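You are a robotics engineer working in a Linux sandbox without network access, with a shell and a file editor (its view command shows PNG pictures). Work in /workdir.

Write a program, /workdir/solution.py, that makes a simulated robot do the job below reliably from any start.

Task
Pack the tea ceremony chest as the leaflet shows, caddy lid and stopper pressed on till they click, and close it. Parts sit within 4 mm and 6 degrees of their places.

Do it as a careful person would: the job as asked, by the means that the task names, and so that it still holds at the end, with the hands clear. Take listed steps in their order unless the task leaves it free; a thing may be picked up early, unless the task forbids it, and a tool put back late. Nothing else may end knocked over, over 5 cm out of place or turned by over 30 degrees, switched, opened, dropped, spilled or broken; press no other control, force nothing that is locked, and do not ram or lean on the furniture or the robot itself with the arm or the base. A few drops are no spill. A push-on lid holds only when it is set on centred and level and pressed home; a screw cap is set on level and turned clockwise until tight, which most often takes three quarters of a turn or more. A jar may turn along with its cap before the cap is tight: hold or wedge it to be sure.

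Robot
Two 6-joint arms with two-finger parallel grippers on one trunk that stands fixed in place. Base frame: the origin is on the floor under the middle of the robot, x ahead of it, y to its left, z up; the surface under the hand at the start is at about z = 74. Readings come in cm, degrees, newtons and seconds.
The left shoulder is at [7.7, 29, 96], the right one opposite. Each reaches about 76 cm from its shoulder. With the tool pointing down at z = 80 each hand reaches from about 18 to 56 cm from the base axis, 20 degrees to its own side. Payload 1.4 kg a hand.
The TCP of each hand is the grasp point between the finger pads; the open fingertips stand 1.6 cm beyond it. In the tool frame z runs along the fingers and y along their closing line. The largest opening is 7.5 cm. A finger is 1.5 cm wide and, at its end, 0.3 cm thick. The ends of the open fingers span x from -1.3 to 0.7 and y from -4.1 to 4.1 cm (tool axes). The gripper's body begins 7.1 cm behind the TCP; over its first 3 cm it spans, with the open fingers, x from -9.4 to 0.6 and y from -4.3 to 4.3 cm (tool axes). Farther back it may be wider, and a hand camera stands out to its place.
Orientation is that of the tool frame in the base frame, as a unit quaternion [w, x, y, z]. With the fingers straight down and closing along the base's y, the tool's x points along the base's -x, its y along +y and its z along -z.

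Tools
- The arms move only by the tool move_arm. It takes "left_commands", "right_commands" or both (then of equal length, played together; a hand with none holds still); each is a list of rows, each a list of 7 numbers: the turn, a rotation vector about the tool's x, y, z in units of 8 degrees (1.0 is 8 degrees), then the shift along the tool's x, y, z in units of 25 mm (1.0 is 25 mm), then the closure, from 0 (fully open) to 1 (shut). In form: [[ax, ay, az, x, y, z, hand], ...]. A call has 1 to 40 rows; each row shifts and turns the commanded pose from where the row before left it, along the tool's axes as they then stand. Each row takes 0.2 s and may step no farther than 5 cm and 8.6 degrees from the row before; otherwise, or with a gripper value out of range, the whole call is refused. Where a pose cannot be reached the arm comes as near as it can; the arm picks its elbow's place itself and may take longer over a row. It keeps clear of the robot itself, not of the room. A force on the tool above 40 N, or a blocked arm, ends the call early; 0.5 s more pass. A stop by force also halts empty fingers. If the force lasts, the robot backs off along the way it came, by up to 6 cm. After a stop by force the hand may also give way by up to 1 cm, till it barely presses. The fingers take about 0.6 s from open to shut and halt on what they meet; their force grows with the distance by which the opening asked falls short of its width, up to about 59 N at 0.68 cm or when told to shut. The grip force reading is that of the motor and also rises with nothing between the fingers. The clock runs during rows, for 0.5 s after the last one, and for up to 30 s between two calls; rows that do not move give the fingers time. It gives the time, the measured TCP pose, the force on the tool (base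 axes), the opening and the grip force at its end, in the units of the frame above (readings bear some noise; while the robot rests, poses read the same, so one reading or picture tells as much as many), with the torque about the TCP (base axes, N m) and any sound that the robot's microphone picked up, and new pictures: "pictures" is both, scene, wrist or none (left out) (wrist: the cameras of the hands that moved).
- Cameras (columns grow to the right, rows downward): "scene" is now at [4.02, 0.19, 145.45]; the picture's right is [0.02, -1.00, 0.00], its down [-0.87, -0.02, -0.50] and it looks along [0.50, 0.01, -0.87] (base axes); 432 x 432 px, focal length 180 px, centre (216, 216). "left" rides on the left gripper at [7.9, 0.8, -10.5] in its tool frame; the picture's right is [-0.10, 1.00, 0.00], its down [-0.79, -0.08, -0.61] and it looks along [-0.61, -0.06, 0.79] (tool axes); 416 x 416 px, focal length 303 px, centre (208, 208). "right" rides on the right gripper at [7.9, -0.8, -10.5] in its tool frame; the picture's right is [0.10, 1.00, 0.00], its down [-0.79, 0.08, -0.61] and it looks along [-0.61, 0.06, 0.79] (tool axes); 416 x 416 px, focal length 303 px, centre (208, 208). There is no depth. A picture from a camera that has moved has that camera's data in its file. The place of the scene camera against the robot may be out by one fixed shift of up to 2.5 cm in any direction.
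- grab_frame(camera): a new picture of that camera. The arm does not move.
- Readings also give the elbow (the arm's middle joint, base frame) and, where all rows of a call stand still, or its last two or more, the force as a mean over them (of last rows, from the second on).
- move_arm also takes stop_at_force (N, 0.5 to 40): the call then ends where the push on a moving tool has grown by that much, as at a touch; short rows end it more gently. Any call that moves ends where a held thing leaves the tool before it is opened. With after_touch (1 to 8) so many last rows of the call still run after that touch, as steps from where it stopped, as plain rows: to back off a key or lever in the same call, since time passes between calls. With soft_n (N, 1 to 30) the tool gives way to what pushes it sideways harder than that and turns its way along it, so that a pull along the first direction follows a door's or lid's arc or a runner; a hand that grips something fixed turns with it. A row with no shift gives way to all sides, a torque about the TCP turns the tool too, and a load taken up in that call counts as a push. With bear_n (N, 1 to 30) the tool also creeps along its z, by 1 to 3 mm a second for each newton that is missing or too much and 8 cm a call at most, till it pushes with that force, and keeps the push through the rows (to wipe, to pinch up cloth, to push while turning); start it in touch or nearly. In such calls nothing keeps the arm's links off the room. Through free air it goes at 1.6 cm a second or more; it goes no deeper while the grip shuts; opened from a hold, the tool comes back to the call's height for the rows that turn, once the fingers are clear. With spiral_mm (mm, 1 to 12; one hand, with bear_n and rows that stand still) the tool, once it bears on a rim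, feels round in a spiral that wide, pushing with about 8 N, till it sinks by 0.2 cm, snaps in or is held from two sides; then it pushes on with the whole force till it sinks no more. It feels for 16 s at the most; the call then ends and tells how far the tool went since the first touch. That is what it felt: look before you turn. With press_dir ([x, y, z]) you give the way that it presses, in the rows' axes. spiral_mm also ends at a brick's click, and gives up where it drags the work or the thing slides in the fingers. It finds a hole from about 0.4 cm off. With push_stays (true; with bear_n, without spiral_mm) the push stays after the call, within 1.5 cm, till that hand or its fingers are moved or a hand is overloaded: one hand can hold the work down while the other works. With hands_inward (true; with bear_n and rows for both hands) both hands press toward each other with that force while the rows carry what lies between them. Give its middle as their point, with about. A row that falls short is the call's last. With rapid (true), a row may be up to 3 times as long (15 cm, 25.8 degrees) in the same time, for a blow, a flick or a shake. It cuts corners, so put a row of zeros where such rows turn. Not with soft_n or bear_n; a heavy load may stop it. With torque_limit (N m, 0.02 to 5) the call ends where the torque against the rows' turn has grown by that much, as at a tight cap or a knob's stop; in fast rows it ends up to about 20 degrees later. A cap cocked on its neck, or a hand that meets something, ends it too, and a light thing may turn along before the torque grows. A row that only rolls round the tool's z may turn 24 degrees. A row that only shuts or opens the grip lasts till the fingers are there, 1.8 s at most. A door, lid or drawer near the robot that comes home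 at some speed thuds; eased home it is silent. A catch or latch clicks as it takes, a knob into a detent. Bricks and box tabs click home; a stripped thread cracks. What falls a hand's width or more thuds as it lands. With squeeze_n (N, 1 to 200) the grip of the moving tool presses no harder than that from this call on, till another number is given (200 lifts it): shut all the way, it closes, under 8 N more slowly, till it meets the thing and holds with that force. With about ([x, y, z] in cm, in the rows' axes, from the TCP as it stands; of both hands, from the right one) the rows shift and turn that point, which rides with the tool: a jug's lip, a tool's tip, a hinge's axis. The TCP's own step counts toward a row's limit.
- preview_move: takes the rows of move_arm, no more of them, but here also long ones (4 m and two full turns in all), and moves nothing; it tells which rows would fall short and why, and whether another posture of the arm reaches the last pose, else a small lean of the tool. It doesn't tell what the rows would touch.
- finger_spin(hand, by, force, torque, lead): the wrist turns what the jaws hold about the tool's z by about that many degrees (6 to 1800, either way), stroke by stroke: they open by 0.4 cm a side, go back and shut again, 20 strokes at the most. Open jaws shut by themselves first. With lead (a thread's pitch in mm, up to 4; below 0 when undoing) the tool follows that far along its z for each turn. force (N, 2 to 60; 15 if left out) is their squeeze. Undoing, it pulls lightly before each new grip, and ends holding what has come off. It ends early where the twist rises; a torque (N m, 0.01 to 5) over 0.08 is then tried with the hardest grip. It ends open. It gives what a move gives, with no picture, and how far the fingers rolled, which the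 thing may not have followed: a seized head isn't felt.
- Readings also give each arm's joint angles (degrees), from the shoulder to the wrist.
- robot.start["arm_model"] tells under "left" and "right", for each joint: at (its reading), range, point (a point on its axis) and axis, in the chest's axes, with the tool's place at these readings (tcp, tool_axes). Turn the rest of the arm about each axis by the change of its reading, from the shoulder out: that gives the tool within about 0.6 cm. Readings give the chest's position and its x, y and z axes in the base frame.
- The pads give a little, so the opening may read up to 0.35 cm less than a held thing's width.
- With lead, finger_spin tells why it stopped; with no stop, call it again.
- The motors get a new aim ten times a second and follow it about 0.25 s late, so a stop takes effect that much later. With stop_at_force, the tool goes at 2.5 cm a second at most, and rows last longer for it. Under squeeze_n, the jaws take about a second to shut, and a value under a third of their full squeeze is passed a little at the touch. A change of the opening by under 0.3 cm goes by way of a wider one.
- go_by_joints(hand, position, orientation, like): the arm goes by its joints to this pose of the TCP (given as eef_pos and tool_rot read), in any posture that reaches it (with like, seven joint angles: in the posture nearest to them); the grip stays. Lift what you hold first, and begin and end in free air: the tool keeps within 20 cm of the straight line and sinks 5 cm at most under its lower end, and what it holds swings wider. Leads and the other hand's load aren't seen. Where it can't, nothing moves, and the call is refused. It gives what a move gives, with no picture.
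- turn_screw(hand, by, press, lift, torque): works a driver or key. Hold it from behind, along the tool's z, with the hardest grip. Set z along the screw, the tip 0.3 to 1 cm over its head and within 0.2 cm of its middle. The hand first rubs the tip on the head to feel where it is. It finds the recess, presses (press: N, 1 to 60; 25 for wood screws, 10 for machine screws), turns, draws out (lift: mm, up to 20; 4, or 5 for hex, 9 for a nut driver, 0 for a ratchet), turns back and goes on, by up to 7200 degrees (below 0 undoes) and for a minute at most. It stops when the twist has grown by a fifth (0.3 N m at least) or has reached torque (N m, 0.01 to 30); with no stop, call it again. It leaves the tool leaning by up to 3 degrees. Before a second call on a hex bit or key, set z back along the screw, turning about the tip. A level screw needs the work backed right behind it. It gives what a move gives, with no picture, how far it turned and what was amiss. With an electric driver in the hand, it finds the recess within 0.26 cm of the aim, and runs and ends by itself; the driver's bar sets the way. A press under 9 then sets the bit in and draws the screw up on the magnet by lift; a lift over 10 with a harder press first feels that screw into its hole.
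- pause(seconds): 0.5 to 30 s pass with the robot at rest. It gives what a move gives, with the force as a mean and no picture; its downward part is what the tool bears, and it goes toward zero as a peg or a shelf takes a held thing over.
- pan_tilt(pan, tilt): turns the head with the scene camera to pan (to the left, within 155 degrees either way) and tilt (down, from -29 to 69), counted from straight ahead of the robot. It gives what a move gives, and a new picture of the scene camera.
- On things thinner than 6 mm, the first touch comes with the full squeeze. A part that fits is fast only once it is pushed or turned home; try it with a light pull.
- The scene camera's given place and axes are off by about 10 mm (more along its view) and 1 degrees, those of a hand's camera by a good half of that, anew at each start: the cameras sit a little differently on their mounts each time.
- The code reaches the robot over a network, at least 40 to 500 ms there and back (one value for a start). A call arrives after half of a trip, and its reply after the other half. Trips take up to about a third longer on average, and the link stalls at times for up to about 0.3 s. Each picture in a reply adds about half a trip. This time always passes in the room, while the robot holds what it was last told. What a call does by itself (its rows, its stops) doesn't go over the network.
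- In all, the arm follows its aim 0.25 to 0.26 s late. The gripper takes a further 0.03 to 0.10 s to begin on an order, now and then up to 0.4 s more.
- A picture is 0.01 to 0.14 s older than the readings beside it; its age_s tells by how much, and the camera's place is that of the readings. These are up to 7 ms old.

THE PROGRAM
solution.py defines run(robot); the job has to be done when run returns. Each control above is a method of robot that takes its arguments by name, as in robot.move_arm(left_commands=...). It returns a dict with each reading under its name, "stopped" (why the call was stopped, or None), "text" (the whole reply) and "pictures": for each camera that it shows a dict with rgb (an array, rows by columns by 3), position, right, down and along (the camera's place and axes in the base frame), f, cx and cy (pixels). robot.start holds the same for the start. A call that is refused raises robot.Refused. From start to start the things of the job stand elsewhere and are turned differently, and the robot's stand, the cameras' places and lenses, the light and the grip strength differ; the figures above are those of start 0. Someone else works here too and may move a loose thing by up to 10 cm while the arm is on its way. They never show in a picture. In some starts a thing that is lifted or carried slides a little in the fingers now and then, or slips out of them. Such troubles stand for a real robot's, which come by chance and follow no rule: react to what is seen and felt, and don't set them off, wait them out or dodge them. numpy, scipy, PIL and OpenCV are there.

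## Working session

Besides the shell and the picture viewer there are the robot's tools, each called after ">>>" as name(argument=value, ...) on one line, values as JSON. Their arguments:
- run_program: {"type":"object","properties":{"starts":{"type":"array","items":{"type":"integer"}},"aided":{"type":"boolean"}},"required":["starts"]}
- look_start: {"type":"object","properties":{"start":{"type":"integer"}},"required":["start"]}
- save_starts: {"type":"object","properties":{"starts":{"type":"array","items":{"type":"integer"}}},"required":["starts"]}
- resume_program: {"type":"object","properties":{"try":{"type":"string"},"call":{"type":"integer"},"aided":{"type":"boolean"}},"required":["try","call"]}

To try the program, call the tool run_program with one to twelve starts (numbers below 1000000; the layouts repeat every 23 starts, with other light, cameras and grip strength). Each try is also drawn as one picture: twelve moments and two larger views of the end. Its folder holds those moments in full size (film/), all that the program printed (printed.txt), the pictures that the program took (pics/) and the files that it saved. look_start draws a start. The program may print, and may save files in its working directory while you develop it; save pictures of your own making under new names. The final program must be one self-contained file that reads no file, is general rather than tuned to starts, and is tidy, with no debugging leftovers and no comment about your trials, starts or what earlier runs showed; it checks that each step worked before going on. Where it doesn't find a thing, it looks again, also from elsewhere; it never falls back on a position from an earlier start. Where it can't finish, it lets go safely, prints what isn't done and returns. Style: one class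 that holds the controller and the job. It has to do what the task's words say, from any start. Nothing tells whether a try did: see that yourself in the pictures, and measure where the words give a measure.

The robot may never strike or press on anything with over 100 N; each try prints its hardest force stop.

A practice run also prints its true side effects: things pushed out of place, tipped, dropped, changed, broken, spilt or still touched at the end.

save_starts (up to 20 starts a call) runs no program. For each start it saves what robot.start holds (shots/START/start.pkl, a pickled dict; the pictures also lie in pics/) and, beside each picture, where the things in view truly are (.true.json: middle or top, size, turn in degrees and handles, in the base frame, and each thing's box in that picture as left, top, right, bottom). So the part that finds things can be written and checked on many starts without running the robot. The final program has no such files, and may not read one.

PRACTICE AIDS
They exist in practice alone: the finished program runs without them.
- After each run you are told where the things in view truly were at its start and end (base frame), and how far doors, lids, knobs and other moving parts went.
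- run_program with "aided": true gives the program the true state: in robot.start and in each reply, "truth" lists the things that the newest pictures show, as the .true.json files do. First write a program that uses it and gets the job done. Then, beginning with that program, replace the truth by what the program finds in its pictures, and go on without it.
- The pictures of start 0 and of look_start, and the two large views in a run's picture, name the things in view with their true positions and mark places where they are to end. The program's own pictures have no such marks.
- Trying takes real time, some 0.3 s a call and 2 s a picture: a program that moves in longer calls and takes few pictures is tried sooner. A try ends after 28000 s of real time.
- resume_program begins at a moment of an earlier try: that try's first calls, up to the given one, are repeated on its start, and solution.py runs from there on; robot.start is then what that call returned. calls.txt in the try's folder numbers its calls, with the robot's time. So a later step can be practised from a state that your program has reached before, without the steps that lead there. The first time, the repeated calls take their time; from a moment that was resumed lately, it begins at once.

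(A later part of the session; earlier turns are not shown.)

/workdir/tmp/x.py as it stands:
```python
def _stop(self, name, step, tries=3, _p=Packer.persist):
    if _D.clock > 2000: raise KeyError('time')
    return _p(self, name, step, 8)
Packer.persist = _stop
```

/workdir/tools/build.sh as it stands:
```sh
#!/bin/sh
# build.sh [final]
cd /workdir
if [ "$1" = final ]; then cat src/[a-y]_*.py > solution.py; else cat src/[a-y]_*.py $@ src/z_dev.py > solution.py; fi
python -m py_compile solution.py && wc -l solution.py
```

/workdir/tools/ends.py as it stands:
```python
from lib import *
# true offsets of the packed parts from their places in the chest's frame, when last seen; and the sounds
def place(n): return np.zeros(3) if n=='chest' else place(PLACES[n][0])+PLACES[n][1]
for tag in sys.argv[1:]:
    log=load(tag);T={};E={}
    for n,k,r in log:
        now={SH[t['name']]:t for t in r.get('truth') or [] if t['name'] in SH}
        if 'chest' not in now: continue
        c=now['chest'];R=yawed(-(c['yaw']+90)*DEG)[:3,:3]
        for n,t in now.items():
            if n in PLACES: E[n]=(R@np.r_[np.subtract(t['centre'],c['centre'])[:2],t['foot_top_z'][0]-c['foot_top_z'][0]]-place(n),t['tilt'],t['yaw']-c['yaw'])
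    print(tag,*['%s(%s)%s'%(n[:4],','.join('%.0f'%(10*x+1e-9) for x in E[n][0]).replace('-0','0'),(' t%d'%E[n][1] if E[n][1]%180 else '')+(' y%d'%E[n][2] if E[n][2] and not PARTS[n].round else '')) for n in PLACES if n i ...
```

```bash
cd /workdir && cat src/i_handle.py src/y_job.py
```

```text
    # -------------------------------------------------------------------------- handling

    def widest(self, name, tool, width):
        """The widest useful opening with which the fingers have room round a part."""
        for opening in np.minimum(width + np.array([2.4, 1.7, 1.2, SLACK]), WIDE):
            points = apply(tool, hand_balls(opening)[:-len(HAND_BALLS), :3])
            if all(distance(other, T, points).min() > 0.3 for other, T in self.parts(name, "board").items()):
                break
        return opening

    def lift(self, hand, height):
        """Go straight up, by so much or as far as the arm can."""
        ends = [shifted(self.at(hand), rise * UP) for rise in np.arange(0.5, height + 0.3, 0.5)]
        able = np.cumprod([joint_room(self.motor_joints(hand, T)) > DEG and body_gaps(T, OPEN_HAND).min() > 0 for T in ends]).sum()
        if able:
            self.line(hand, ends[able - 1], free=False)

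    def pick(self, name, plan):
        """Take hold of a part as planned.  False if it turns out to lie elsewhere."""
        hand, planned = plan.hand, self.at(name)
        tool, rise = planned @ plan.tool, rise_for(name, planned, self.parts(name))
        self.arms[hand].opening = self.widest(name, tool, plan.width)
        self.travel(hand, shifted(tool, rise * UP))
        for height in (1.6, 0):
            self.shake(name, 0.05)
            if self.confirm(name, self.look(hand), 0.6 if height and name != self.last_found else 0.4) is False:
                self.lose(name, "is not where it was")
            off, angle = misfit(name, self.at(name), planned)
            goal = shifted(self.at(name) @ plan.tool, height * way_out(tool))
            if off > 0.7 or angle > 10 * DEG or joint_room(self.motor_joints(hand, goal)) < DEG:
                self.lift(hand, tool[2, 3] + rise - self.at(hand)[2, 3])
                return False
            self.line(hand, goal)
        self.settle(hand, self.at(name) @ plan.tool, PAD, (0.08, 0.04, DEG, DEG), 4)
        if norm(apply(self.at(hand) - self.at(name) @ plan.tool, PAD)) > 0.4:
            self.mishaps.append(tool)
            self.lose(name, "is blocked from this side")
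        self.set_opening(hand, 0)
        width = self.state.opening[hand]
        if not max(plan.width - 0.7, 0.05) < width < plan.width + 0.5:
            self.set_opening(hand, max(width, plan.width) + SLACK)
            self.mishaps.append(tool)
            self.lose(name, "was missed by the fingers")
        error = twist_of(inverse(self.at(hand)) @ self.at(name) @ plan.tool)
        self.put(name, self.at(hand) @ nudge(error * [1, 0, 1, 0, 1, 0]) @ inverse(plan.tool), hand)
        self.shake(name, 0.22)
        if name == "bowl":
            self.loosen(name, 0.05, 7 * DEG, self.at(hand) @ pose(PAD))
        self.arms[hand].width, self.arms[hand].sliding = width, plan.sliding
        return True

    def let_go(self, hand, carrier):
        """Open the fingers round the part that they hold and draw them off it."""
        name = self.held(hand)
        self.relax(hand)
        self.attach(name, carrier)
        self.set_opening(hand, self.widest(name, self.at(hand), self.state.opening[hand] + 0.2))
        if abs(self.at(hand)[2, 1]) > 0.3:
            self.line(hand, shifted(self.at(hand), 2.5 * way_out(self.at(hand))), speed=0.2, free=False)
        self.lift(hand, max(4.5, rise_for(name, self.at(name), self.parts(name)) - 1))
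        self.shake(name, 0.2)

    def set_down(self, hand, base, spot):
        """Bring a held part to a spot in the frame of another.  False if the present grip doesn't allow it."""
        name = self.held(hand)
        entry = 0 if base in ("board", "bowl") else PLACES[name][2]
        for _ in range(3):
            parts = self.parts(name)
            rise = rise_for(name, self.at(base) @ spot, parts)
            prices = self.prices(hand, self.tool_for(name, base, spot @ symmetries(name)),
                                 self.arms[hand].width + SLACK, rise, parts, -0.15)
            if np.isinf(prices.min()):
                return False
            spot = spot @ symmetries(name)[prices.argmin()]
            planned = self.tool_for(name, base, spot)
            self.travel(hand, shifted(planned, rise * UP))
            if base != "board":
                self.witness(hand, [shifted(planned, height * UP) for height in (entry + 0.3, -0.5, rise / 2)])
            self.shake(name, 0.12)
            self.look_again(name, base)
            if norm(apply(self.tool_for(name, base, spot), PAD) - apply(planned, PAD)) < 0.7:
                break
        self.line(hand, *(self.tool_for(name, base, spot, height) for height in (rise - 0.7, entry + 0.7)))
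        self.look_again(name, base)
        if base == "board":
            self.line(hand, self.tool_for(name, base, spot, -0.15), speed=0.2, free=False)
        else:
            self.insert(hand, base, spot, entry)
        self.let_go(hand, "board" if base == "board" else self.box)
        return True

    def tool_for(self, name, base, spot, height=0.0):
        """The tool pose that has a held part so high over a spot in the frame of another."""
        return shifted(self.at(base) @ spot @ inverse(self.nodes[name].local), height * UP)

    def look_again(self, name, base):
        """See anew how a part lies in its hand, and where the one is that it goes into."""
        hand = self.nodes[name].parent
        views = self.look(hand) if base == "board" else self.look(OTHER[hand], hand)
        if base != "board" and self.confirm(self.box, views) is False:
            self.lose(self.box, "is not where it was")
        for other in [name] if base in ("board", self.box) else [base, name]:
            self.confirm(other, views)

    def witness(self, hand, tools):
        """Bring the other hand's camera to watch this hand's part at the first of some poses, clear of them all."""
        name = self.held(hand)
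        points = apply(tools[0] @ self.nodes[name].local, PARTS[name].points[::6])
        self.watch(OTHER[hand], points, name, eyes=[apply(tools[0], self.nodes[hand + " camera"].local[:3, 3])],
                   others=[self.reach(hand, tool) for tool in tools])

    def insert(self, hand, base, spot, entry):
        """Lower a held part into its seat, trying a little to each side if it lands on the rim.

        The part passes the rim by the shoulder alone, so that the other joints' friction cannot lead it astray.
        """
        name = self.held(hand)
        foot = UP * PARTS[name].high[2] * (spot[2, 2] < 0)
        tolerances = (0.03, 0.15, DEG, 3 * DEG) if PARTS[name].round else (0.03, 0.15, 0.6 * DEG, 0.25 * DEG)
        for aside in DITHER:
            point = apply(self.nodes[name].local, foot)
            swing = self.levers(hand, point)[:3, 1]
            slant = swing / swing[2]
            for _ in range(3):
                hover = shifted(self.tool_for(name, base, spot, entry), aside + 0.35 * slant)
                self.settle(hand, hover, point, tolerances, 8, slant)
                self.look_again(name, base)
                miss = apply(self.at(name) - self.at(base) @ spot, foot) - entry * UP - aside
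                if norm(miss - miss[2] * slant) < 0.06:
                    break
            tool = self.tool_for(name, base, spot)
            drop = np.eye(6)[1] * (tool[2, 3] + entry - 0.2 - self.at(hand)[2, 3]) / swing[2]
            self.follow({hand: [self.state.q[hand] + share * drop for share in (0.3, 0.65, 1)]}, False)
            self.mark("dipped", hand, tool)
            for depth in (0.75, 1.1) if entry else ():
                self.line(hand, shifted(tool, (entry - depth) * UP), speed=0.2, free=False)
                self.mark("lowered", hand, tool)
                if self.at(hand)[2, 3] < tool[2, 3] + entry - 0.3:
                    break
            if self.at(hand)[2, 3] < tool[2, 3] + entry - 0.3 or not entry or name in CLICKING:
                break
            self.lift(hand, 0.7)
        else:
            self.mishaps.append(tool)
            raise RuntimeError("the %s does not go into its seat" % name)
        if self.at(hand)[2, 3] > tool[2, 3] + 0.1:
            self.line(hand, shifted(tool, -0.15 * UP), speed=0.2, free=False)
            self.mark("home", hand, tool)
        if name in CLICKING:
            self.press(hand, name, 14)

    def clicked(self, name):
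        return self.clicks > CLICKING.index(name)

    def press(self, hand, name, most):
        """Press straight down on a part, harder and harder, till it clicks or so many newtons are reached."""
        q, per_newton = self.state.q[hand], -0.01 * self.levers(hand, PAD)[2] / STIFFNESS
        for force in np.arange(3.5, most + 1, 3.5):
            if not self.clicked(name):
                self.send({hand: list(np.linspace(self.arms[hand].command, q + force * per_newton, 4)[1:])})
                self.mark("press %d" % force, hand, self.at(name))

    def press_on(self, name):
        """Press a lid or stopper that sits on its place home with the shut fingertips."""
        top = apply(self.at(name), UP * PARTS[name].high[2])
        tools = np.array([aim(top, heading * DEG, pitch * DEG) @ pose(-TIP) for heading in range(0, 360, 15) for pitch in (0, 10, 20)])
        prices = np.array([self.prices(hand, tools, 0, 6, self.parts(name)) for hand in SIDE])
        side, way = np.unravel_index(prices.argmin(), prices.shape)
        hand, tool = list(SIDE)[side], inverse(self.at(name)) @ tools[way]
        self.arms[hand].opening = 0.1
        self.travel(hand, shifted(tools[way], 6 * UP))
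        for height in (1.5, 0.3):
            self.confirm(name, self.look(hand))
            self.line(hand, shifted(self.at(name) @ tool, height * UP))
        self.settle(hand, shifted(self.at(name) @ tool, 0.3 * UP), TIP, (0.06, 0.15, 2 * DEG, 3 * DEG), 4)
        self.line(hand, shifted(self.at(name) @ tool, -0.15 * UP), speed=0.2, free=False)
        self.press(hand, name, 25)
        self.relax(hand)
        self.lift(hand, 6)
        return self.sits(name) and self.clicked(name)

    def mark(self, what, hand, tool):
        pass

    def move(self, name, base, spots):
        """Take a part one move nearer to one of some spots in the frame of another.  True once it is there."""
        plan = self.plan(name, [self.at(base) @ spot for spot in spots])
        if plan is None:
            self.bring_in_reach(name)
            return False
        if not self.pick(name, plan):
            return False
        self.lift(plan.hand, rise_for(name, self.at(name), self.parts(name)))
        self.confirm(name, self.look(plan.hand))
        base = base if plan.last else "board"
        if self.set_down(plan.hand, base, spots[plan.number] if plan.last else inverse(self.at(base)) @ plan.target):
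            if base == "board":
                self.see_resting(name, plan.hand, self.at(name) @ inverse(plan.target) @ plan.rest)
            return plan.last
        self.set_aside(plan.hand)
        return False

    def see_resting(self, name, hand, T):
        """See how a part has come to rest that a hand has just left at about this pose."""
        tipped = misfit(name, self.at(name), T)[1] > 10 * DEG
        self.rest(name, T)
        if tipped or not self.confirm(name, self.look(hand)):
            self.search(name)

    def set_aside(self, hand):
        """Set a held part down on any free spot."""
        name = self.held(hand)
        for T, _ in stages(name, self.at(name), self.parts(name), self.reserved):
            if self.set_down(hand, "board", inverse(self.at("board")) @ T):
                return
        raise RuntimeError("there is no room to set the %s down" % name)

    def rake(self, name):
        """Draw a part that is too far off to grip nearer, with the shut fingers laid over it."""
        points, parts = apply(self.at(name), PARTS[name].points), self.parts(name)
        middle = points.mean(0)
        hand = min(SIDE, key=lambda hand: norm(middle - shoulder(hand)))
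        bearing, radius = to_polar(hand, pose(middle))[:2]
        out = yawed(bearing)[:3, 0]
        edge = np.r_[middle[:2], points[:, 2].max() - 0.55] + out * ((points - middle) @ out).max()
        beyond = np.repeat([1.2, 0.6, 0, -0.8, -1.6], 12)
        turns = [pose(turn=np.cross(out, UP) * lean * DEG) @ aim((0, 0, 0), bearing + heading * DEG, pitch * DEG)
                 for lean in (45, 50, 55) for heading in (-90, 90) for pitch in (5, 15)] * 5
        tools = np.array([placed(turn, edge + far * out) @ pose((0, 0, -1.55)) for turn, far in zip(turns, beyond)])
        prices = self.prices(hand, tools, 0, 4, parts) - 3 * beyond
        if radius < 58 or np.isinf(prices.min()):
            self.lose(name, "lies where no grip brings it to its place")
        tool = tools[prices.argmin()]
        way = 0.5 * np.cumprod([clearance(points - far * out + 0.5 * UP, parts).min() > 0.3
                                for far in np.arange(1, 9, 0.5)]).sum()
        self.arms[hand].opening = 0
        self.travel(hand, shifted(tool, 4 * UP))
        self.confirm(name, self.look(hand))
        tool = shifted(tool, np.clip(apply(self.at(name), PARTS[name].points).mean(0) - middle, -1, 1) - 0.3 * UP)
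        self.line(hand, tool, shifted(tool, -way * out), speed=0.2, free=False)
        self.lift(hand, 6)
        self.search(name)

    # ------------------------------------------------------------------------------- job

    def persist(self, name, step, tries=14):
        """Repeat a step on a part till it reports success, putting things right after each mishap."""
        troubled = False
        for _ in range(tries):
            try:
                if troubled:
                    self.recover()
                troubled = False
                if name in self.missing:
                    self.search(name)
                if step(name):
                    return
            except self.troubles as trouble:
                print("Trying again:", trouble)
                troubled = True
        raise RuntimeError("the %s could not be brought to its place" % name)

    def recover(self):
        """Leave both hands empty and clear of the parts, and find the chest if it is not where it was."""
        for hand, arm in self.arms.items():
            if self.held(hand) and arm.sliding:
                self.let_go(hand, "board")
            self.lift(hand, self.safe_height() + 5 + 5 * bool(self.held(hand)) - self.at(hand)[2, 3])
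        if self.box in self.missing:
            self.search(self.box)
        for hand in SIDE:
            if self.held(hand):
                self.set_aside(hand)

    def clear_away(self, name):
        """Move a part out of the area that is kept free.  True once it is out."""
        if sample(free_map({}, self.reserved), map_pixels(apply(self.at(name), PARTS[name].points))).min() > 0.7:
            return True
        spots = [inverse(self.at("board")) @ T for T, _ in stages(name, np.eye(4), self.parts(name), self.reserved)]
        return self.move(name, "board", spots)

    def make_room(self, name, way):
        """Clear the loose parts out of the way along which an open box is to slide."""
        outline = apply(self.at(name), PARTS[name].points)
        self.reserved = [np.vstack([outline, outline + way])]
        for other in reversed(PLACES):
            if other not in (name, *self.done):
                self.persist(other, self.clear_away)

    def bring_in_reach(self, name):
        """Help a part that no grip brings to its place: draw the chest nearer, or else the part."""
        if not self.done or self.draw_near(self.box):
            if name != "tier":
                self.rake(name)
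            elif self.draw_near(name):
                self.make_room(name, (-8, 2, 0))

    def draw_near(self, name):
        """Slide an open box by its wall towards the spot where the hands reach it best.  True if it is there."""
        start, (target, within) = self.at(name), WORK_SPOTS["chest" if name == self.box else name]
        room, outline = free_map(self.parts(name, *self.contents(name)), []), PARTS[name].points

        def cost(T):
            return max(norm(T[:2, 3] - target) - within, 0) + 0.1 * norm((T - start)[:2, 3])

        def free(T):
            spare = sample(room, map_pixels(np.linspace(apply(start, outline), apply(T, outline), 12))).min(1)
            return (spare > np.minimum(1, spare[0] - 0.3 + np.linspace(0, 0.15, 12) * norm((T - start)[:2, 3]))).all()

        yaw, height = (yaw_of(self.at("board")), start[2, 3]) if name == self.box else (yaw_of(start), TABLE + 1)
        goals = [yawed(turn, (*(start[:2, 3] + (x, y)), height))
                 for x in range(-24, 11) for y in range(-14, 15) for turn in (yaw, yaw_of(start))]
        goal = next(filter(free, sorted(goals, key=cost)), start)
        if cost(start) < max(cost(goal) + 1.2, 3):
            return True
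        plan = self.plan(name, [goal], sliding=True)
        if plan is None:
            self.lose(name, "cannot be gripped by its wall")
        if self.pick(name, plan):
            tool = goal @ inverse(self.nodes[name].local)
            self.line(plan.hand, placed(tool, np.r_[tool[:2, 3], self.at(plan.hand)[2, 3]]), speed=0.25, free=False)
            self.let_go(plan.hand, "board")
            if not self.confirm(name, self.look(plan.hand)):
                self.lose(name, "is not where it was left")
        return False

    def place(self, name):
        """What a part goes into, and its pose there.

        In the bowl, which has some play in its ring, that is halfway between the middles of the two.
        Once it has clicked on, the cap carries the caddy.
        """
        base, at, _ = PLACES[name]
        if name == "cap" and self.clicked(name):
            base, at = "bowl", np.add(at, PLACES["caddy"][1])
        if base == "bowl":
            at = at + apply(inverse(self.at(base)) @ self.at("chest"), np.array(PLACES[base][1])) * (0.5, 0.5, 0)
        return base, pose(at)

    def sits(self, name):
        """Look whether a part is at its place.  In the bowl nothing guides it, so a few tries go into centring it."""
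        if misfit(name, self.at(name), self.at(PLACES[name][0]) @ pose(PLACES[name][1]))[0] > 1.5:
            return False
        self.shake(self.box, 0.05)
        views = self.look(*SIDE)
        if self.confirm(self.box, views) is False and name != "lid":
            self.lose(self.box, "is not where it was")
        if not self.confirm(name, views):
            self.search(name)
        base, spot = self.place(name)
        shape, error = PARTS[name], inverse(self.at(base) @ spot) @ self.at(name)
        limit = min(0.11 + 0.04 * self.landings[name] + 0.08 * (name == "cap"), 0.32) if base == "bowl" else 0.36
        return (norm(apply(error, shape.middle)[:2]) < limit and misfit(name, error, np.eye(4))[1] < 5 * DEG
                and apply(error, shape.points)[:, 2].max() < shape.points[:, 2].max() + 0.28)

    def pack(self, name):
        """Take a part a step towards its place in the chest.  True once it is seen, or heard, to sit there."""
        if name == "stopper" and self.clicked(name):
            return True
        if self.sits(name):
            if name not in CLICKING or self.clicked(name):
                return True
            if self.press_on(name):
                return False
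        if self.box == "chest" and norm(self.at("chest")[:2, 3] - self.chest_left_at) > 3:
            if not self.draw_near("chest"):
                return False
            self.chest_left_at = self.at("chest")[:2, 3]
        base, spot = self.place(name)
        self.landings[name] += self.move(name, base, [spot])
        return False

    def work(self):
        self.survey()
        self.make_room("chest", (WORK_SPOTS["chest"][0][0] - self.at("chest")[0, 3], 0, 0))
        for name in PLACES:
            self.persist(name, self.pack)
            self.done.append(name)
            if name == "tier":
                self.attach("tier", "board")
                self.rest("tier", self.at("tier"))
                self.attach("chest", "tier")
                self.box = "tier"

    def withdraw(self):
        """Put down what a hand still holds, and take both hands clear of the work."""
        with suppress(*self.troubles):
            self.recover()
        for hand in sorted(SIDE, key=lambda hand: self.state.q[hand][0]):
            with suppress(*self.troubles):
                for name in self.contents(hand)[:1]:
                    depth = depth_under(name, self.at(name), self.parts(name))
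                    self.line(hand, shifted(self.at(hand), -depth * UP), speed=0.2, free=False)
                    self.let_go(hand, "board")
                self.park(hand)


def run(robot):
    packer = Packer(robot)
    try:
        packer.work()
        print("The chest is packed and closed.")
    except packer.troubles as trouble:
        print("Stopped: %s.  Not done: %s." % (trouble, ", ".join(name for name in PLACES if name not in packer.done)))
    packer.withdraw()
```

```bash
cd /workdir && tools/build.sh tmp/x.py && cat src/f_belief.py src/f_seeing.py
```

```text
2327 solution.py
    # ---------------------------------------------------------------------------- belief
    # One Kalman filter holds the errors of both arms and the poses of all cameras and parts.
    # Each pose is kept relative to what carries it: a hand, another part, or the room (None).

    def new_slot(self, sigmas):
        first = len(self.covariance)
        self.covariance = np.pad(self.covariance, (0, len(sigmas)))
        self.covariance[first:, first:] = np.diag(sigmas ** 2)
        return slice(first, first + len(sigmas))

    def note(self, reply):
        self.advance(read_state(reply, self.state))
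        sounds = reply.get("heard") or ""
        self.clicks += sounds.count("snap") - sounds.count("pop")
        return reply

    def advance(self, state):
        """Pass on to other readings; the farther an arm went, the less of its drift is known."""
        before, self.state = self.state, state
        for hand, arm in self.arms.items():
            keep = np.exp(-abs(self.state.q[hand] - before.q[hand]).max() / (30 * DEG))
            drift = np.arange(arm.slot.stop - 6, arm.slot.stop)
            arm.errors[-1] *= keep
            self.covariance[drift] *= keep
            self.covariance[:, drift] *= keep
            self.covariance[drift, drift] += (1 - keep ** 2) * DRIFT ** 2

    def locate(self, name):
        """A pose in the base frame, and its twist for each of the filter's unknowns."""
        slope = np.zeros((6, len(self.covariance)))
        if name is None:
            return np.eye(4), slope
        if name in SIDE:
            causes = np.vstack([self.state.strains[name], np.ones(6)])
            T, _, twists = forward(name, self.state.q[name] + (causes * self.arms[name].errors).sum(0))
            base, slope = self.locate(name + " base")
            slope[:, self.arms[name].slot] = adjoint(base) @ np.hstack([twists * cause for cause in causes])
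            return base @ T, slope
        node = self.nodes[name]
        T, slope = self.locate(node.parent)
        slope[:, node.slot] = adjoint(T @ node.local)
        return T @ node.local, slope

    def at(self, name):
        return self.locate(name)[0]

    def motor_joints(self, hand, T):
        """The motor angles that truly bring the tool to a pose."""
        q, errors = joints_for(hand, inverse(self.at(hand + " base")) @ T), self.arms[hand].errors
        return q - (strains(hand, q, self.state.play[hand]) * errors[:-1]).sum(0) - errors[-1]

    def body(self, hand, q=None, fingers=False):
        """Balls that cover an arm at its present motor angles, or at others."""
        balls = arm_balls(hand, (self.state.q[hand] if q is None else q) + self.arms[hand].errors[0],
                          hand_balls(self.state.opening[hand]) if fingers else HAND_BALLS)
        return np.c_[apply(self.at(hand + " base"), balls[:, :3]), balls[:, 3]]

    def relation(self, name, reference):
        """How each unknown moves a thing, in its own axes, against another."""
        T, slope = self.locate(name)
        return adjoint(inverse(T)) @ (slope - self.locate(reference)[1])

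    def put(self, name, T, parent=None):
        """Take a thing to be exactly at a pose, carried by parent."""
        slot = self.nodes[name].slot if name in self.nodes else self.new_slot(np.zeros(6))
        self.nodes[name] = Record(parent=parent, local=inverse(self.at(parent)) @ T, slot=slot)
        self.covariance[slot] = self.covariance[:, slot] = 0

    def attach(self, name, parent):
        """Hand a thing over to another carrier, keeping all that is known of its pose."""
        node, change = self.nodes[name], np.eye(len(self.covariance))
        change[node.slot] = self.relation(name, parent)
        self.covariance = change @ self.covariance @ change.T
        node.parent, node.local = parent, inverse(self.at(parent)) @ self.at(name)

    def loosen(self, name, shift, turn, frame=None):
        """Allow that a thing has moved by about so much, in the axes of a frame or in its own."""
        slot = self.nodes[name].slot
        self.covariance[slot, slot] += scatter(shift, turn, None if frame is None else inverse(self.at(name)) @ frame)

    def update(self, slope, information, pull, trust=0.9):
        """Take in a fit.  It may be a mismatch, so it never removes all of the doubt."""
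        across = self.covariance @ slope.T
        gain = across @ inverse(np.eye(6) + information @ (slope @ across + FIT_FLOOR))
        step = gain @ pull
        self.covariance -= trust * gain @ information @ across.T
        self.covariance = (self.covariance + self.covariance.T) / 2
        for arm in self.arms.values():
            arm.errors += step[arm.slot].reshape(-1, 6)
        for node in self.nodes.values():
            node.local = node.local @ nudge(step[node.slot])

    def lose(self, name, why):
        """Break off a step, and have a part looked for anew."""
        self.missing.add(name)
        raise RuntimeError("the %s %s" % (name, why))

    def parts(self, *without):
        return {name: self.at(name) for name in PARTS if name in self.nodes and name not in without}

    def contents(self, carrier):
        direct = [name for name in PARTS if name in self.nodes and self.nodes[name].parent == carrier]
        return direct + [inner for name in direct for inner in self.contents(name)]

    def held(self, hand):
        return next(iter(self.contents(hand)), None)

    # ---------------------------------------------------------------------------- seeing

    def views_of(self, reply):
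        return [self.aligned(make_view(hand, reply["pictures"][hand], self.state))
                for hand in SIDE if hand in (reply.get("pictures") or {})]

    def aligned(self, view):
        """A view with its pose, colours and mask of the robot as they are now believed to have been."""
        self.advance(view.state)
        view.pose, view.gains = self.at(view.camera), self.gains.get(view.hand, view.gains)
        mask_robot(view, {hand: (self.at(hand), self.body(hand)) for hand in SIDE})
        return view

    def calibrate(self, view):
        """Find how a hand's camera sits from the outline of the fingers."""
        whole = Record(**{**vars(self.aligned(view)), "clear": view.frame})
        slope, tool = self.relation(view.hand, view.camera), self.at(view.hand)
        guesses = [np.r_[depth * (inverse(tool) @ view.pose)[:3, 2], 0, 0, 0] for depth in (-1.4, -0.7, 0, 0.7, 1.4)]
        fits = [fit(view.hand, finger_edges(view.state.opening[view.hand]), tool @ nudge(guess),
                    slope @ self.covariance @ slope.T + FIT_FLOOR, [whole], {}) for guess in guesses]
        guess, found = max(zip(guesses, fits), key=lambda pair: pair[1].match)
        self.update(slope, found.information, found.pull + found.information @ guess, 0.98)

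    def track(self, name, view):
        """Refine a part's pose in a view, if that shows it well.  Gives how much of it matched."""
        slope, view.pose = self.relation(name, view.camera), self.at(view.camera)
        found = fit(name, PARTS[name].edges, self.at(name), slope @ self.covariance @ slope.T + FIT_FLOOR,
                    [view], self.parts())
        if not found or found.count < 14 or found.surprise > 6:
            return 0.0
        if found.match > (0.7 if found.share < 0.25 and found.count < 60 else 0.2 if name == "board" else 0.46):
            self.update(slope, found.information, found.pull)
            view.pose = self.at(view.camera)
        return found.match * found.count

    def review(self, views, names):
        """Go through earlier views again and fit these parts in each.  Gives how much of them matched."""
        now, matched = self.state, 0.0
        for view in views:
            self.aligned(view)
            matched += sum(self.track(name, view) for name in names)
        self.advance(now)
        return matched

    def find_board(self, views):
        """Fit the board to some views in several orders, and keep the outcome that matches best."""
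        self.gains = {hand: white_balance([view for view in views if view.hand == hand]) for hand in SIDE}
        self.review(views, [])
        guesses = board_guesses(views)
        if not guesses or colour_shares("board", guesses[0], views, {})[0] < 0.2:
            return False
        now = self.state
        for view in views[:4]:
            self.calibrate(view)
        self.advance(now)
        self.put("board", guesses[0])
        self.loosen("board", (1.5, 1.5, 0), (0, 0, 2.5 * DEG))
        start, outcomes = (self.arms, self.nodes, self.covariance), []
        for first in range(0, len(views), 7):
            self.arms, self.nodes, self.covariance = deepcopy(start)
            outcomes.append((self.review(views[first:] + views[:first], ["board"]), self.arms, self.nodes))
        _, self.arms, self.nodes = max(outcomes, key=lambda outcome: outcome[0])
        self.covariance = 0.1 * start[2]
        return True

    def candidates(self, name, views, near=None, within=16):
        """Fits of a part in some views, anywhere on the table or near a point; the best one first."""
        if name in RIMS:
            fits = box_fits(name, views, self.parts(name, *self.contents(name)), self.parts().get(name))
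        else:
            wanted = (abs(MAP_POINTS - self.at("board")[:2, 3] - (5, 0)) < (28, 62)).all(-1)
            fits = small_fits(name, views, self.parts(name), wanted & (near is None or norm(MAP_POINTS - near[:2]) < within))
        fits = sorted((found for found in fits if found.score > 0.2), key=lambda found: -found.score)
        return [found for k, found in enumerate(fits) if all(misfit(name, found.pose, better.pose)[0] > 1 for better in fits[:k])]

    def accept(self, name, fits, least):
        """Take up the best of some fits, if it is good enough."""
        good = [found for found in fits if found.score > least]
        if good:
            self.missing.discard(name)
            self.last_found = name
            self.rest(name, max(good, key=lambda found: found.score).pose)
        return bool(good)

    def rest(self, name, T):
        """Take a part to lie loose at about this pose, and quite upright if it is nearly so on level ground."""
        shape, board = PARTS[name], self.at("board")
        if name in REVERSIBLE and T[2, 2] < 0:
            T = turned_over(name, T, (np.pi, 0, 0))
        if name in RIMS and T[0, 0] < 0:
            T = T @ yawed(np.pi)
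        floor = ground(board, apply(T, 0.7 * shape.points[shape.points[:, 2] < 0.1]))
        if tilt_of(T) < (7 if shape.round else 2) * DEG and np.ptp(floor) == 0 and abs(T[2, 3] - floor[0]) < 0.35:
            self.put(name, yawed(yaw_of(T), (*apply(T, shape.middle)[:2], floor[0])), "board")
            self.loosen(name, (0.25, 0.25, 0.04), (0.3 * DEG, 0.3 * DEG, DEG))
        else:
            self.put(name, T, "board")
            self.shake(name, 0.25)

    def shake(self, name, by):
        """Allow that a part has moved and turned by about so much: between the pads that hold it, or on its support."""
        shape, carrier, T = PARTS[name], self.nodes[name].parent, self.at(name)
        if carrier in SIDE:
            self.loosen(name, by * np.array([0.6, 0.07, 0.6]), by * np.array([0.07, 0.35, 0.07]), self.at(carrier) @ pose(PAD))
        else:
            size, out = shape.high - shape.middle, min(by, 0.3) if tilt_of(T) < 5 * DEG else by
            self.loosen(name, (by, by, out), 0.6 * np.array([out, out, by]) / np.sqrt(size @ size - size ** 2), T @ pose(shape.middle))

    def look(self, *hands):
        """Fresh views from some hands; the board shows where their cameras truly are."""
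        views = [view for hand in hands for view in self.views_of(self.robot.grab_frame(camera=hand))]
        for view in views:
            self.track("board", view)
        return views

    def confirm(self, name, views, least=0.4):
        """Follow a part in fresh views, also if it has moved a little.  False: not there; None: out of sight."""
        shape, T, known, slot = PARTS[name], self.at(name), self.parts(name), self.nodes[name].slot
        kept, best = self.covariance[slot, slot].copy(), None
        for by in (0, 0.4, 1.2):
            self.shake(name, by)
            slopes = [self.relation(name, view.camera) for view in views]
            fits = [fit(name, shape.edges, T, slope @ self.covariance @ slope.T + FIT_FLOOR, [view], known)
                    for slope, view in zip(slopes, views)]
            self.covariance[slot, slot] = kept
            counts = np.array([found.count if found else 0 for found in fits])
            hits = counts * [found.match if found else 0 for found in fits]
            match = hits.sum() / (counts.sum() + 6) - 0.1 * np.sqrt(by)
            if best is None or match > best[0]:
                best = match, by, np.argsort(-hits)
            if match > 0.64:
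                break
        match, by, order = best
        if match < least:
            return None if counts.sum() < 25 else False
        self.shake(name, by)
        for k in order:
            self.track(name, views[k])
        if self.nodes[name].parent == "board" and tilt_of(T) > 30 * DEG:
            self.bed(name)
        if name in MARKS and self.nodes[name].parent not in SIDE:
            self.check_mark(name, views)
        return True

    def bed(self, name):
        """Take in that a lying part, which is seen close over the table or the board, touches it."""
        for _ in range(2):
            T, points = self.at(name), PARTS[name].points
            room = clearance(apply(T, points), {"board": self.at("board")})
            lever = np.r_[T[2, :3], np.cross(points[room.argmin()], T[2, :3])]
            if room.min() < 0.7:
                self.update(self.relation(name, "board"), 200 * np.outer(lever, lever), -200 * lever * room.min())

    def check_mark(self, name, views):
        """Take a part to lie another way round if its mark clearly shows that."""
        known, old = self.parts(name), self.at(name)
        new = right_way_round(name, old, views, known)
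        if mark_strength(name, new, views, known) > max(0.6, mark_strength(name, old, views, known) + 0.12):
            self.rest(name, new)

    def tour(self):
        """Lead both hands over the table, by another way than last time, and collect their views."""
        views = []
        for step in range(len(LOOKOUTS)):
            goals = {hand: joints_for(hand, lookout(hand, step + 3 * (hand == "left"), 5 * (self.tours % 3)))
                     for hand in SIDE}
            reply = self.follow({hand: paced(hand, np.linspace(self.state.q[hand], goal, 12))
                                 for hand, goal in goals.items()}, pictures="wrist")
            views += self.views_of(reply)
            for arm in self.arms.values():
                arm.opening = WIDE
        self.tours += 1
        return views

    def survey(self):
        """Look the table over; learn the errors of the cameras and arms, and where the parts lie."""
        views = self.views_of(self.robot.start)
        for hand, arm in self.arms.items():
            self.anchor(hand)
            arm.opening = 3.0
        views += self.tour()
        while not self.find_board(views):
            if self.tours > 2:
                raise RuntimeError("the work board is not in sight")
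            views += self.tour()
        self.make_map(views)
        for name in PARTS:
            if name not in self.nodes and not self.examine(name, views):
                self.search(name)
        self.last_found = None

    def make_map(self, views):
        """Find the parts in some views.  Each large one serves to fit the cameras and arms afresh."""
        doubt = self.covariance.copy()
        for name in ("board", *RIMS):
            if name == "board" or self.accept(name, self.candidates(name, views), 0.4):
                self.covariance[:len(doubt)] = self.covariance[:, :len(doubt)] = 0
                self.covariance[:len(doubt), :len(doubt)] = doubt
                self.review(views, list(self.parts())[::-1])
        for name in PARTS:
            if name not in self.nodes:
                self.accept(name, self.candidates(name, views), SURE)

    def inspect(self, name, point, within):
        """Views from three sides of where a part may lie, within some distance of a point."""
        views, spread = [], min(within + max(PARTS[name].radius - 6, 0), 12)
        distances = min(15 + 2 * spread, 31) + np.array([0, 5, 10])
        for _ in range(3):
            for hand in sorted(SIDE, key=lambda hand: norm(point - shoulder(hand))):
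                eyes = [view.pose[:3, 3] for view in views]
                if not self.held(hand) and self.watch(hand, point + directions(40) * (spread, spread, 0), name, distances, eyes):
                    views += self.look(hand)
                    break
        self.review(views, list(self.parts(name)))
        return views

    def examine(self, name, views, near=None, least=0.42):
        """Find a part in some views, with a close look at each place that leaves doubt."""
        fits = []
        for found in self.candidates(name, views, near)[:3]:
            point = apply(found.pose, PARTS[name].middle)
            fits += [found] if found.score > SURE else self.candidates(name, self.inspect(name, point, 2), point, 7)
            if self.accept(name, fits, SURE):
                return True
        return self.accept(name, fits, least - 0.06 * (name in RIMS))

    def search(self, name):
        """Find a part that is not where it was: near that place first, then all over the table."""
        if name in self.nodes:
            near = apply(self.at(name), PARTS[name].middle)
            if self.examine(name, self.inspect(name, near, 9), near):
                return
        for hand in SIDE:
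            if self.held(hand):
                self.set_aside(hand)
            self.travel(hand, lookout(hand, 2))
        views = self.tour()
        self.review(views, list(self.parts(name)))
        if not self.examine(name, views, least=0.33):
            raise RuntimeError("the %s is nowhere to be seen" % name)
```

>>> run_program(starts=[17,16,1,21,22,3], aided=true)

```text
start 17: the program ran to its end; ended at 581 s after 256 calls; force stops 0; side effects: none; picture: runs/028_start17/film.png
truly, at the start (base frame, cm): tea chest middle [58.0, 7.0, 79.3], turned -90.0 degrees; matcha bowl middle [56.3, -12.5, 77.8], turned -90.0 degrees; purple pad middle [63.8, -28.2, 75.4], turned -160.0 degrees; red caddy middle [45.0, -10.6, 76.6], turned 154.0 degrees; black tube middle [32.9, -22.2, 77.5], turned -1.0 degrees; bamboo whisk middle [61.4, -20.4, 78.4], turned 81.0 degrees; blue sweets jar middle [30.8, -11.3, 77.0], turned 82.0 degrees; pink holder middle [30.4, 36.5, 75.3], turned -88.0 degrees; linen roll middle [34.5, -33.7, 74.9], turned 0.0 degrees; upper tier middle [58.0, 32.2, 76.6], turned -90.0 degrees; scoop case middle [45.5, 34.5, 75.8], turned -90.0 degrees; folded hand fan middle [38.0, 33.0, 75.8], turned -90.0 degrees; chest lid middle [40.0, 7.0, 76.3], turned -90.0 degrees; caddy lid middle [39.0, -37.9, 75.0], turned 148.0 degrees; straw stopper middle [54.5, -29.2, 76.1], turned -117.0 degrees; green work board middle [49.5, 7.0, 74.9], turned -90.0 degrees
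truly, at the end (base frame, cm): tea chest middle [41.4, 4.4, 79.3], turned -89.0 degrees; matcha bowl middle [41.2, 9.6, 78.4], turned -54.0 degrees; purple pad middle [63.8, -28.2, 75.4], turned -160.0 degrees; red caddy middle [45.0, -10.6, 76.6], turned 154.0 degrees; black tube middle [44.9, -2.1, 78.1], turned -1.0 degrees; bamboo whisk middle [61.4, -20.4, 78.4], turned 81.0 degrees; blue sweets jar middle [30.8, -11.3, 77.0], turned 82.0 degrees; pink holder middle [30.4, 36.5, 75.3], turned -88.0 degrees; linen roll middle [34.5, -33.7, 74.9], turned 0.0 degrees; upper tier middle [58.0, 32.2, 76.6], turned -90.0 degrees; scoop case middle [45.5, 34.5, 75.8], turned -90.0 degrees; folded hand fan middle [38.0, 33.0, 75.8], turned -90.0 degrees; chest lid middle [34.3, 62.0, 75.3], turned 45.0 degrees; caddy lid middle [39.0, -37.9, 75.0], turned 148.0 degrees; straw stopper middle [54.5, -29.2, 76.1], turned -117.0 degrees; green work board middle [49.5, 7.0, 74.9], turned -90.0 degrees
Trying again: the holder lies where no grip brings it to its place
Trying again: the holder lies where no grip brings it to its place
Trying again: the holder lies where no grip brings it to its place
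Trying again: the holder lies where no grip brings it to its place
Trying again: the holder lies where no grip brings it to its place
Trying again: the holder lies where no grip brings it to its place
Trying again: the holder lies where no grip brings it to its place
Trying again: the holder lies where no grip brings it to its place
Stopped: the holder could not be brought to its place.  Not done: holder, jar, stopper, pad, whisk, caddy, linen, cap, tier, fan, case, lid.
calls 257 real 1189 cpu 128

start 16: the program ran to its end; ended at 1009 s after 586 calls; force stops 0; side effects: none; picture: runs/028_start16/film.png
truly, at the start (base frame, cm): tea chest middle [58.0, -3.0, 79.3], turned -90.0 degrees; matcha bowl middle [60.2, -22.1, 77.8], turned -55.0 degrees; purple pad middle [60.8, -43.5, 74.4], turned 179.0 degrees; red caddy middle [46.9, -19.0, 76.6], turned -54.0 degrees; black tube middle [43.7, -45.4, 76.5], turned 27.0 degrees; bamboo whisk middle [38.7, -27.2, 78.4], turned 119.0 degrees; blue sweets jar middle [34.3, -17.9, 77.5], turned -115.0 degrees; pink holder middle [46.0, 11.4, 77.0], turned -59.0 degrees; linen roll middle [54.4, -46.5, 77.0], turned -100.0 degrees; upper tier middle [58.0, 22.2, 76.6], turned -90.0 degrees; scoop case middle [45.5, 24.5, 75.8], turned -90.0 degrees; folded hand fan middle [36.8, 20.8, 75.8], turned 121.0 degrees; chest lid middle [40.0, -3.0, 76.3], turned -90.0 degrees; caddy lid middle [67.7, -40.5, 75.5], turned 157.0 degrees; straw stopper middle [56.8, -37.1, 76.1], turned -34.0 degrees; green work board middle [49.5, -3.0, 74.9], turned -90.0 degrees
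truly, at the end (base frame, cm): tea chest middle [39.6, -2.1, 79.3], turned -91.0 degrees; matcha bowl middle [39.6, 3.1, 78.4], turned 5.0 degrees; red caddy middle [39.7, 3.2, 79.7], turned -14.0 degrees; black tube middle [42.7, -8.7, 78.1], turned 35.0 degrees; blue sweets jar middle [36.2, -9.1, 78.1], turned -156.0 degrees; linen roll middle [54.4, -46.5, 77.0], turned -100.0 degrees; upper tier middle [58.0, 22.2, 76.6], turned -90.0 degrees; scoop case middle [45.5, 24.5, 75.8], turned -90.0 degrees; folded hand fan middle [36.8, 20.8, 75.8], turned 121.0 degrees; chest lid middle [34.5, -58.0, 75.3], turned 135.0 degrees; caddy lid middle [67.7, -40.5, 75.5], turned 157.0 degrees; green work board middle [49.5, -3.0, 74.9], turned -90.0 degrees
Trying again: the pad is blocked from this side
Trying again: the linen was missed by the fingers
Trying again: the linen is not where it was
Trying again: source: axis -1 is out of bounds for array of dimension 0
Stopped: the linen could not be brought to its place.  Not done: linen, cap, tier, fan, case, lid.
calls 587 real 1912 cpu 215

start 1: the program ran to its end; ended at 1081 s after 722 calls; force stops 0; side effects: none; picture: runs/028_start1/film.png
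truly, at the start (base frame, cm): tea chest middle [53.0, 2.0, 79.3], turned -90.0 degrees; matcha bowl middle [54.5, -22.0, 77.8], turned 12.0 degrees; purple pad middle [73.3, -24.2, 74.4], turned -113.0 degrees; red caddy middle [38.5, -16.0, 76.6], turned 174.0 degrees; black tube middle [59.0, -37.7, 76.5], turned 31.0 degrees; bamboo whisk middle [43.9, -41.2, 77.4], turned 89.0 degrees; blue sweets jar middle [44.3, -28.7, 77.5], turned 37.0 degrees; pink holder middle [30.7, 21.3, 77.0], turned 38.0 degrees; linen roll middle [31.7, -32.3, 78.0], turned 39.0 degrees; upper tier middle [53.0, 27.2, 76.6], turned -90.0 degrees; scoop case middle [40.5, 29.5, 75.8], turned -90.0 degrees; folded hand fan middle [31.9, 35.1, 75.8], turned -99.0 degrees; chest lid middle [35.0, 2.0, 76.3], turned -90.0 degrees; caddy lid middle [26.8, -15.2, 75.8], turned 152.0 degrees; straw stopper middle [26.1, -35.7, 75.1], turned 127.0 degrees; green work board middle [44.5, 2.0, 74.9], turned -90.0 degrees
truly, at the end (base frame, cm): tea chest middle [39.5, -1.2, 79.3], turned -90.0 degrees; upper tier middle [39.5, -1.3, 84.6], turned -90.0 degrees; chest lid middle [39.5, -1.4, 86.9], turned -90.0 degrees; green work board middle [44.5, 2.0, 74.9], turned -90.0 degrees
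Trying again: the cap lies where no grip brings it to its place
The chest is packed and closed.
calls 723 real 2229 cpu 106

start 21: the program ran to its end; ended at 1631 s after 898 calls; force stops 0; side effects: none; picture: runs/028_start21/film.png
truly, at the start (base frame, cm): tea chest middle [58.0, -3.0, 79.3], turned -90.0 degrees; matcha bowl middle [69.3, -30.7, 76.8], turned 99.0 degrees; purple pad middle [56.2, -19.4, 75.4], turned 89.0 degrees; red caddy middle [45.8, -20.0, 76.6], turned -90.0 degrees; black tube middle [56.3, -33.0, 77.5], turned 32.0 degrees; bamboo whisk middle [43.3, -45.2, 77.4], turned 138.0 degrees; blue sweets jar middle [33.6, -27.4, 77.5], turned 57.0 degrees; pink holder middle [32.9, 21.2, 77.0], turned 69.0 degrees; linen roll middle [62.2, -20.9, 78.0], turned 78.0 degrees; upper tier middle [58.0, 22.2, 76.6], turned -90.0 degrees; scoop case middle [45.5, 24.5, 75.8], turned -90.0 degrees; folded hand fan middle [39.8, 20.6, 75.8], turned 106.0 degrees; chest lid middle [40.0, -3.0, 76.3], turned -90.0 degrees; caddy lid middle [59.9, -50.9, 75.0], turned 94.0 degrees; straw stopper middle [41.7, -39.2, 76.1], turned -33.0 degrees; green work board middle [49.5, -3.0, 74.9], turned -90.0 degrees
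truly, at the end (base frame, cm): tea chest middle [40.8, -1.4, 79.3], turned -90.0 degrees; upper tier middle [40.7, -1.4, 84.6], turned -90.0 degrees; chest lid middle [40.7, -1.3, 86.9], turned -90.0 degrees; green work board middle [49.5, -3.0, 74.9], turned -90.0 degrees
Trying again: the tube is not where it was
Trying again: the bowl is not where it was
Trying again: the pad is blocked from this side
Trying again: the cap is not where it was
Trying again: the lid slipped out of the fingers
The chest is packed and closed.
calls 899 real 3162 cpu 239

start 22: the program ran to its end; ended at 1073 s after 758 calls; force stops 0; side effects: none; picture: runs/028_start22/film.png
truly, at the start (base frame, cm): tea chest middle [58.0, 7.0, 79.3], turned -90.0 degrees; matcha bowl middle [46.8, -12.6, 77.8], turned -79.0 degrees; purple pad middle [58.0, -37.3, 74.4], turned 119.0 degrees; red caddy middle [50.5, -22.1, 76.6], turned 101.0 degrees; bamboo whisk middle [40.1, -31.7, 77.4], turned -148.0 degrees; blue sweets jar middle [33.3, -24.7, 77.5], turned -93.0 degrees; pink holder middle [46.0, 23.0, 77.0], turned -90.0 degrees; linen roll middle [66.0, -9.4, 78.0], turned 53.0 degrees; upper tier middle [58.0, 32.2, 76.6], turned -90.0 degrees; scoop case middle [45.5, 34.5, 75.8], turned -90.0 degrees; folded hand fan middle [38.1, 37.0, 75.8], turned -75.0 degrees; chest lid middle [40.0, 7.0, 76.3], turned -90.0 degrees; caddy lid middle [67.0, -21.9, 75.9], turned 169.0 degrees; straw stopper middle [38.3, -13.2, 76.1], turned 77.0 degrees; green work board middle [49.5, 7.0, 74.9], turned -90.0 degrees
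truly, at the end (base frame, cm): tea chest middle [40.9, 4.3, 79.3], turned -89.0 degrees; upper tier middle [40.9, 4.4, 84.6], turned -89.0 degrees; chest lid middle [40.9, 4.4, 86.9], turned -89.0 degrees; green work board middle [49.5, 7.0, 74.9], turned -90.0 degrees
Trying again: the lid slipped out of the fingers
Trying again: the chest is not where it was
Trying again: the pad slipped out of the fingers
The chest is packed and closed.
calls 759 real 2167 cpu 127

start 3: the program ran to its end; ended at 1134 s after 782 calls; force stops 0; side effects: none; picture: runs/028_start3/film.png
truly, at the start (base frame, cm): tea chest middle [53.0, 2.0, 79.3], turned -90.0 degrees; matcha bowl middle [51.3, -17.5, 77.8], turned -90.0 degrees; purple pad middle [52.0, -35.9, 75.1], turned -162.0 degrees; red caddy middle [40.8, -15.0, 76.6], turned -90.0 degrees; black tube middle [63.9, -24.5, 76.9], turned 168.0 degrees; bamboo whisk middle [42.4, -23.6, 78.4], turned 38.0 degrees; blue sweets jar middle [64.4, -34.0, 76.5], turned -64.0 degrees; pink holder middle [26.0, 24.4, 76.0], turned -152.0 degrees; linen roll middle [25.1, -29.2, 77.0], turned 155.0 degrees; upper tier middle [53.0, 27.2, 76.6], turned -90.0 degrees; scoop case middle [39.1, 35.3, 75.8], turned 83.0 degrees; folded hand fan middle [33.7, 37.8, 75.8], turned -91.0 degrees; chest lid middle [33.6, 2.8, 76.3], turned 90.0 degrees; caddy lid middle [29.6, -41.0, 75.0], turned -160.0 degrees; straw stopper middle [45.9, -40.9, 75.1], turned 151.0 degrees; green work board middle [44.5, 2.0, 74.9], turned -90.0 degrees
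truly, at the end (base frame, cm): tea chest middle [39.9, -0.2, 79.3], turned -90.0 degrees; upper tier middle [40.0, -0.2, 84.6], turned 90.0 degrees; chest lid middle [40.1, -0.3, 86.9], turned 90.0 degrees; green work board middle [44.5, 2.0, 74.9], turned -90.0 degrees
Trying again: the stopper is not where it was
Trying again: the linen is not where it was
Trying again: the lid is blocked from this side
The chest is packed and closed.
calls 783 real 2379 cpu 126
```

```bash
cd /workdir/tools && python ends.py 028_start1 028_start21 028_start22 028_start3 028_start16 2>&1 | tail -40; cat ev.sh n.sh; ./ev.sh 028_start17 | tail -50
```

```text
028_start1 tube(-1,0,0) bowl(0,-1,0) hold(-1,1,0) jar(-2,0,0) stop(-2,0,0) pad(0,-2,0) whis(-3,1,0) cadd(0,-1,0) line(-2,0,0) cap(0,-1,0) tier(0,-1,0) fan(0,-1,0) case(0,-1,0) lid(0,-2,0) ['snap', 'snap']
028_start21 tube(-1,1,0) bowl(1,-1,0) hold(-1,-1,0) jar(-2,0,0) stop(-2,0,0) pad(1,1,0) whis(1,0,0) cadd(0,0,0) line(-1,-1,0) cap(0,0,1) tier(-1,0,0) fan(-2,2,0) case(0,1,0) lid(-1,1,0) ['snap', 'snap', 'thud']
028_start22 tube(-1,1,0) bowl(-1,0,0) hold(-1,1,0) jar(-1,1,0) stop(-1,1,0) pad(1,1,0) whis(-2,2,0) cadd(-1,0,0) line(-1,0,0) cap(-1,0,0) tier(0,1,0) fan(1,1,0) case(1,-1,0) y-1 lid(0,1,0) ['snap', 'thud', 'snap']
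028_start3 tube(0,1,0) bowl(0,0,0) hold(0,1,0) jar(0,1,0) stop(0,1,0) pad(-1,0,0) whis(1,0,0) cadd(0,0,0) line(-1,2,0) cap(0,0,0) tier(1,0,0) y180 fan(0,0,0) case(0,-1,0) lid(2,-1,0) y180 ['snap', 'snap']
028_start16 tube(-1,1,0) bowl(-1,0,0) hold(0,1,0) jar(0,-1,0) stop(0,-1,0) pad(-1,1,0) whis(-1,1,0) cadd(0,1,0) line(196,-423,-20) cap(288,-431,-69) t14 tier(180,246,-80) y1 fan(4,228,-86) y212 case(18,267,-86) y1 lid(-41,-560,-116) y226 ['snap']
#!/bin/sh
# ev.sh run [first last]: main events
awk -v a=${2:-0} -v b=${3:-99999} '$1+0>=a && $1+0<=b' /workdir/runs/$1/notes.txt | grep -e " pick " -e ERR -e searched -e "SITS.*False" -e ODD -e rake -e REFUSED -e NOWATCH | sed -E 's/ [0-9]+s +/ /; s/\[ +/[/g; s/ +\]/]/g; s/ +/ /g; s/([0-9]{2}\.[0-9])[0-9]/\1/g; s/,//g; s/ out of the fingers//' | sed -E "s,ODD .*stopped in (row [0-9]+).*held thing.*,left \1," | cut -c1-150
#!/bin/sh
# n.sh run [first last]: short notes
awk -v a=${2:-0} -v b=${3:-99999} '$1+0>=a && $1+0<=b' /workdir/runs/$1/notes.txt | grep -v -e " cand " -e clear_away -e "see chest" | sed -E 's/ [0-9]+s +/ /; s/\[ +/[/g; s/ +\]/]/g; s/ +/ /g; s/([ [-])0\.([0-9])/\1.\2/g'
23 pick lid left h2.3 p15 last at [39. 6.99 74.9] t0 TRUE [40.0 7.0 76.3] 0
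43 pick chest left h7.0 p30 last at [56.9 6.98 75.0] t0 TRUE [58.0 7.0 79.3] 0
58 pick tube left h3.7 p50 last at [31.8 -22.2 74.9] t1 TRUE [32.9 -22.2 77.5] 0
99 pick bowl right h4.7 p30 last at [55.2 -12.5 75.0] t0 TRUE [56.3 -12.5 77.8] 0
136 rake holder
136 ERR rake the holder lies where no grip brings it to its place
154 searched holder 18 [31.3 36.5 75.3] TRUE [30.4 36.5 75.3]
154 rake holder
154 ERR rake the holder lies where no grip brings it to its place
172 searched holder 18 [31.2 36.5 75.3] TRUE [30.4 36.5 75.3]
172 rake holder
172 ERR rake the holder lies where no grip brings it to its place
181 searched holder 9 [31.3 36.5 75.3] TRUE [30.4 36.5 75.3]
181 rake holder
181 ERR rake the holder lies where no grip brings it to its place
199 searched holder 18 [31.3 36.5 75.3] TRUE [30.4 36.5 75.3]
199 rake holder
199 ERR rake the holder lies where no grip brings it to its place
218 searched holder 19 [31.3 36.5 75.3] TRUE [30.4 36.5 75.3]
218 rake holder
218 ERR rake the holder lies where no grip brings it to its place
236 searched holder 18 [31.3 36.5 75.3] TRUE [30.4 36.5 75.3]
236 rake holder
236 ERR rake the holder lies where no grip brings it to its place
254 searched holder 18 [31.3 36.5 75.3] TRUE [30.4 36.5 75.3]
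254 rake holder
254 ERR rake the holder lies where no grip brings it to its place
254 ERR persist the holder could not be brought to its place
```

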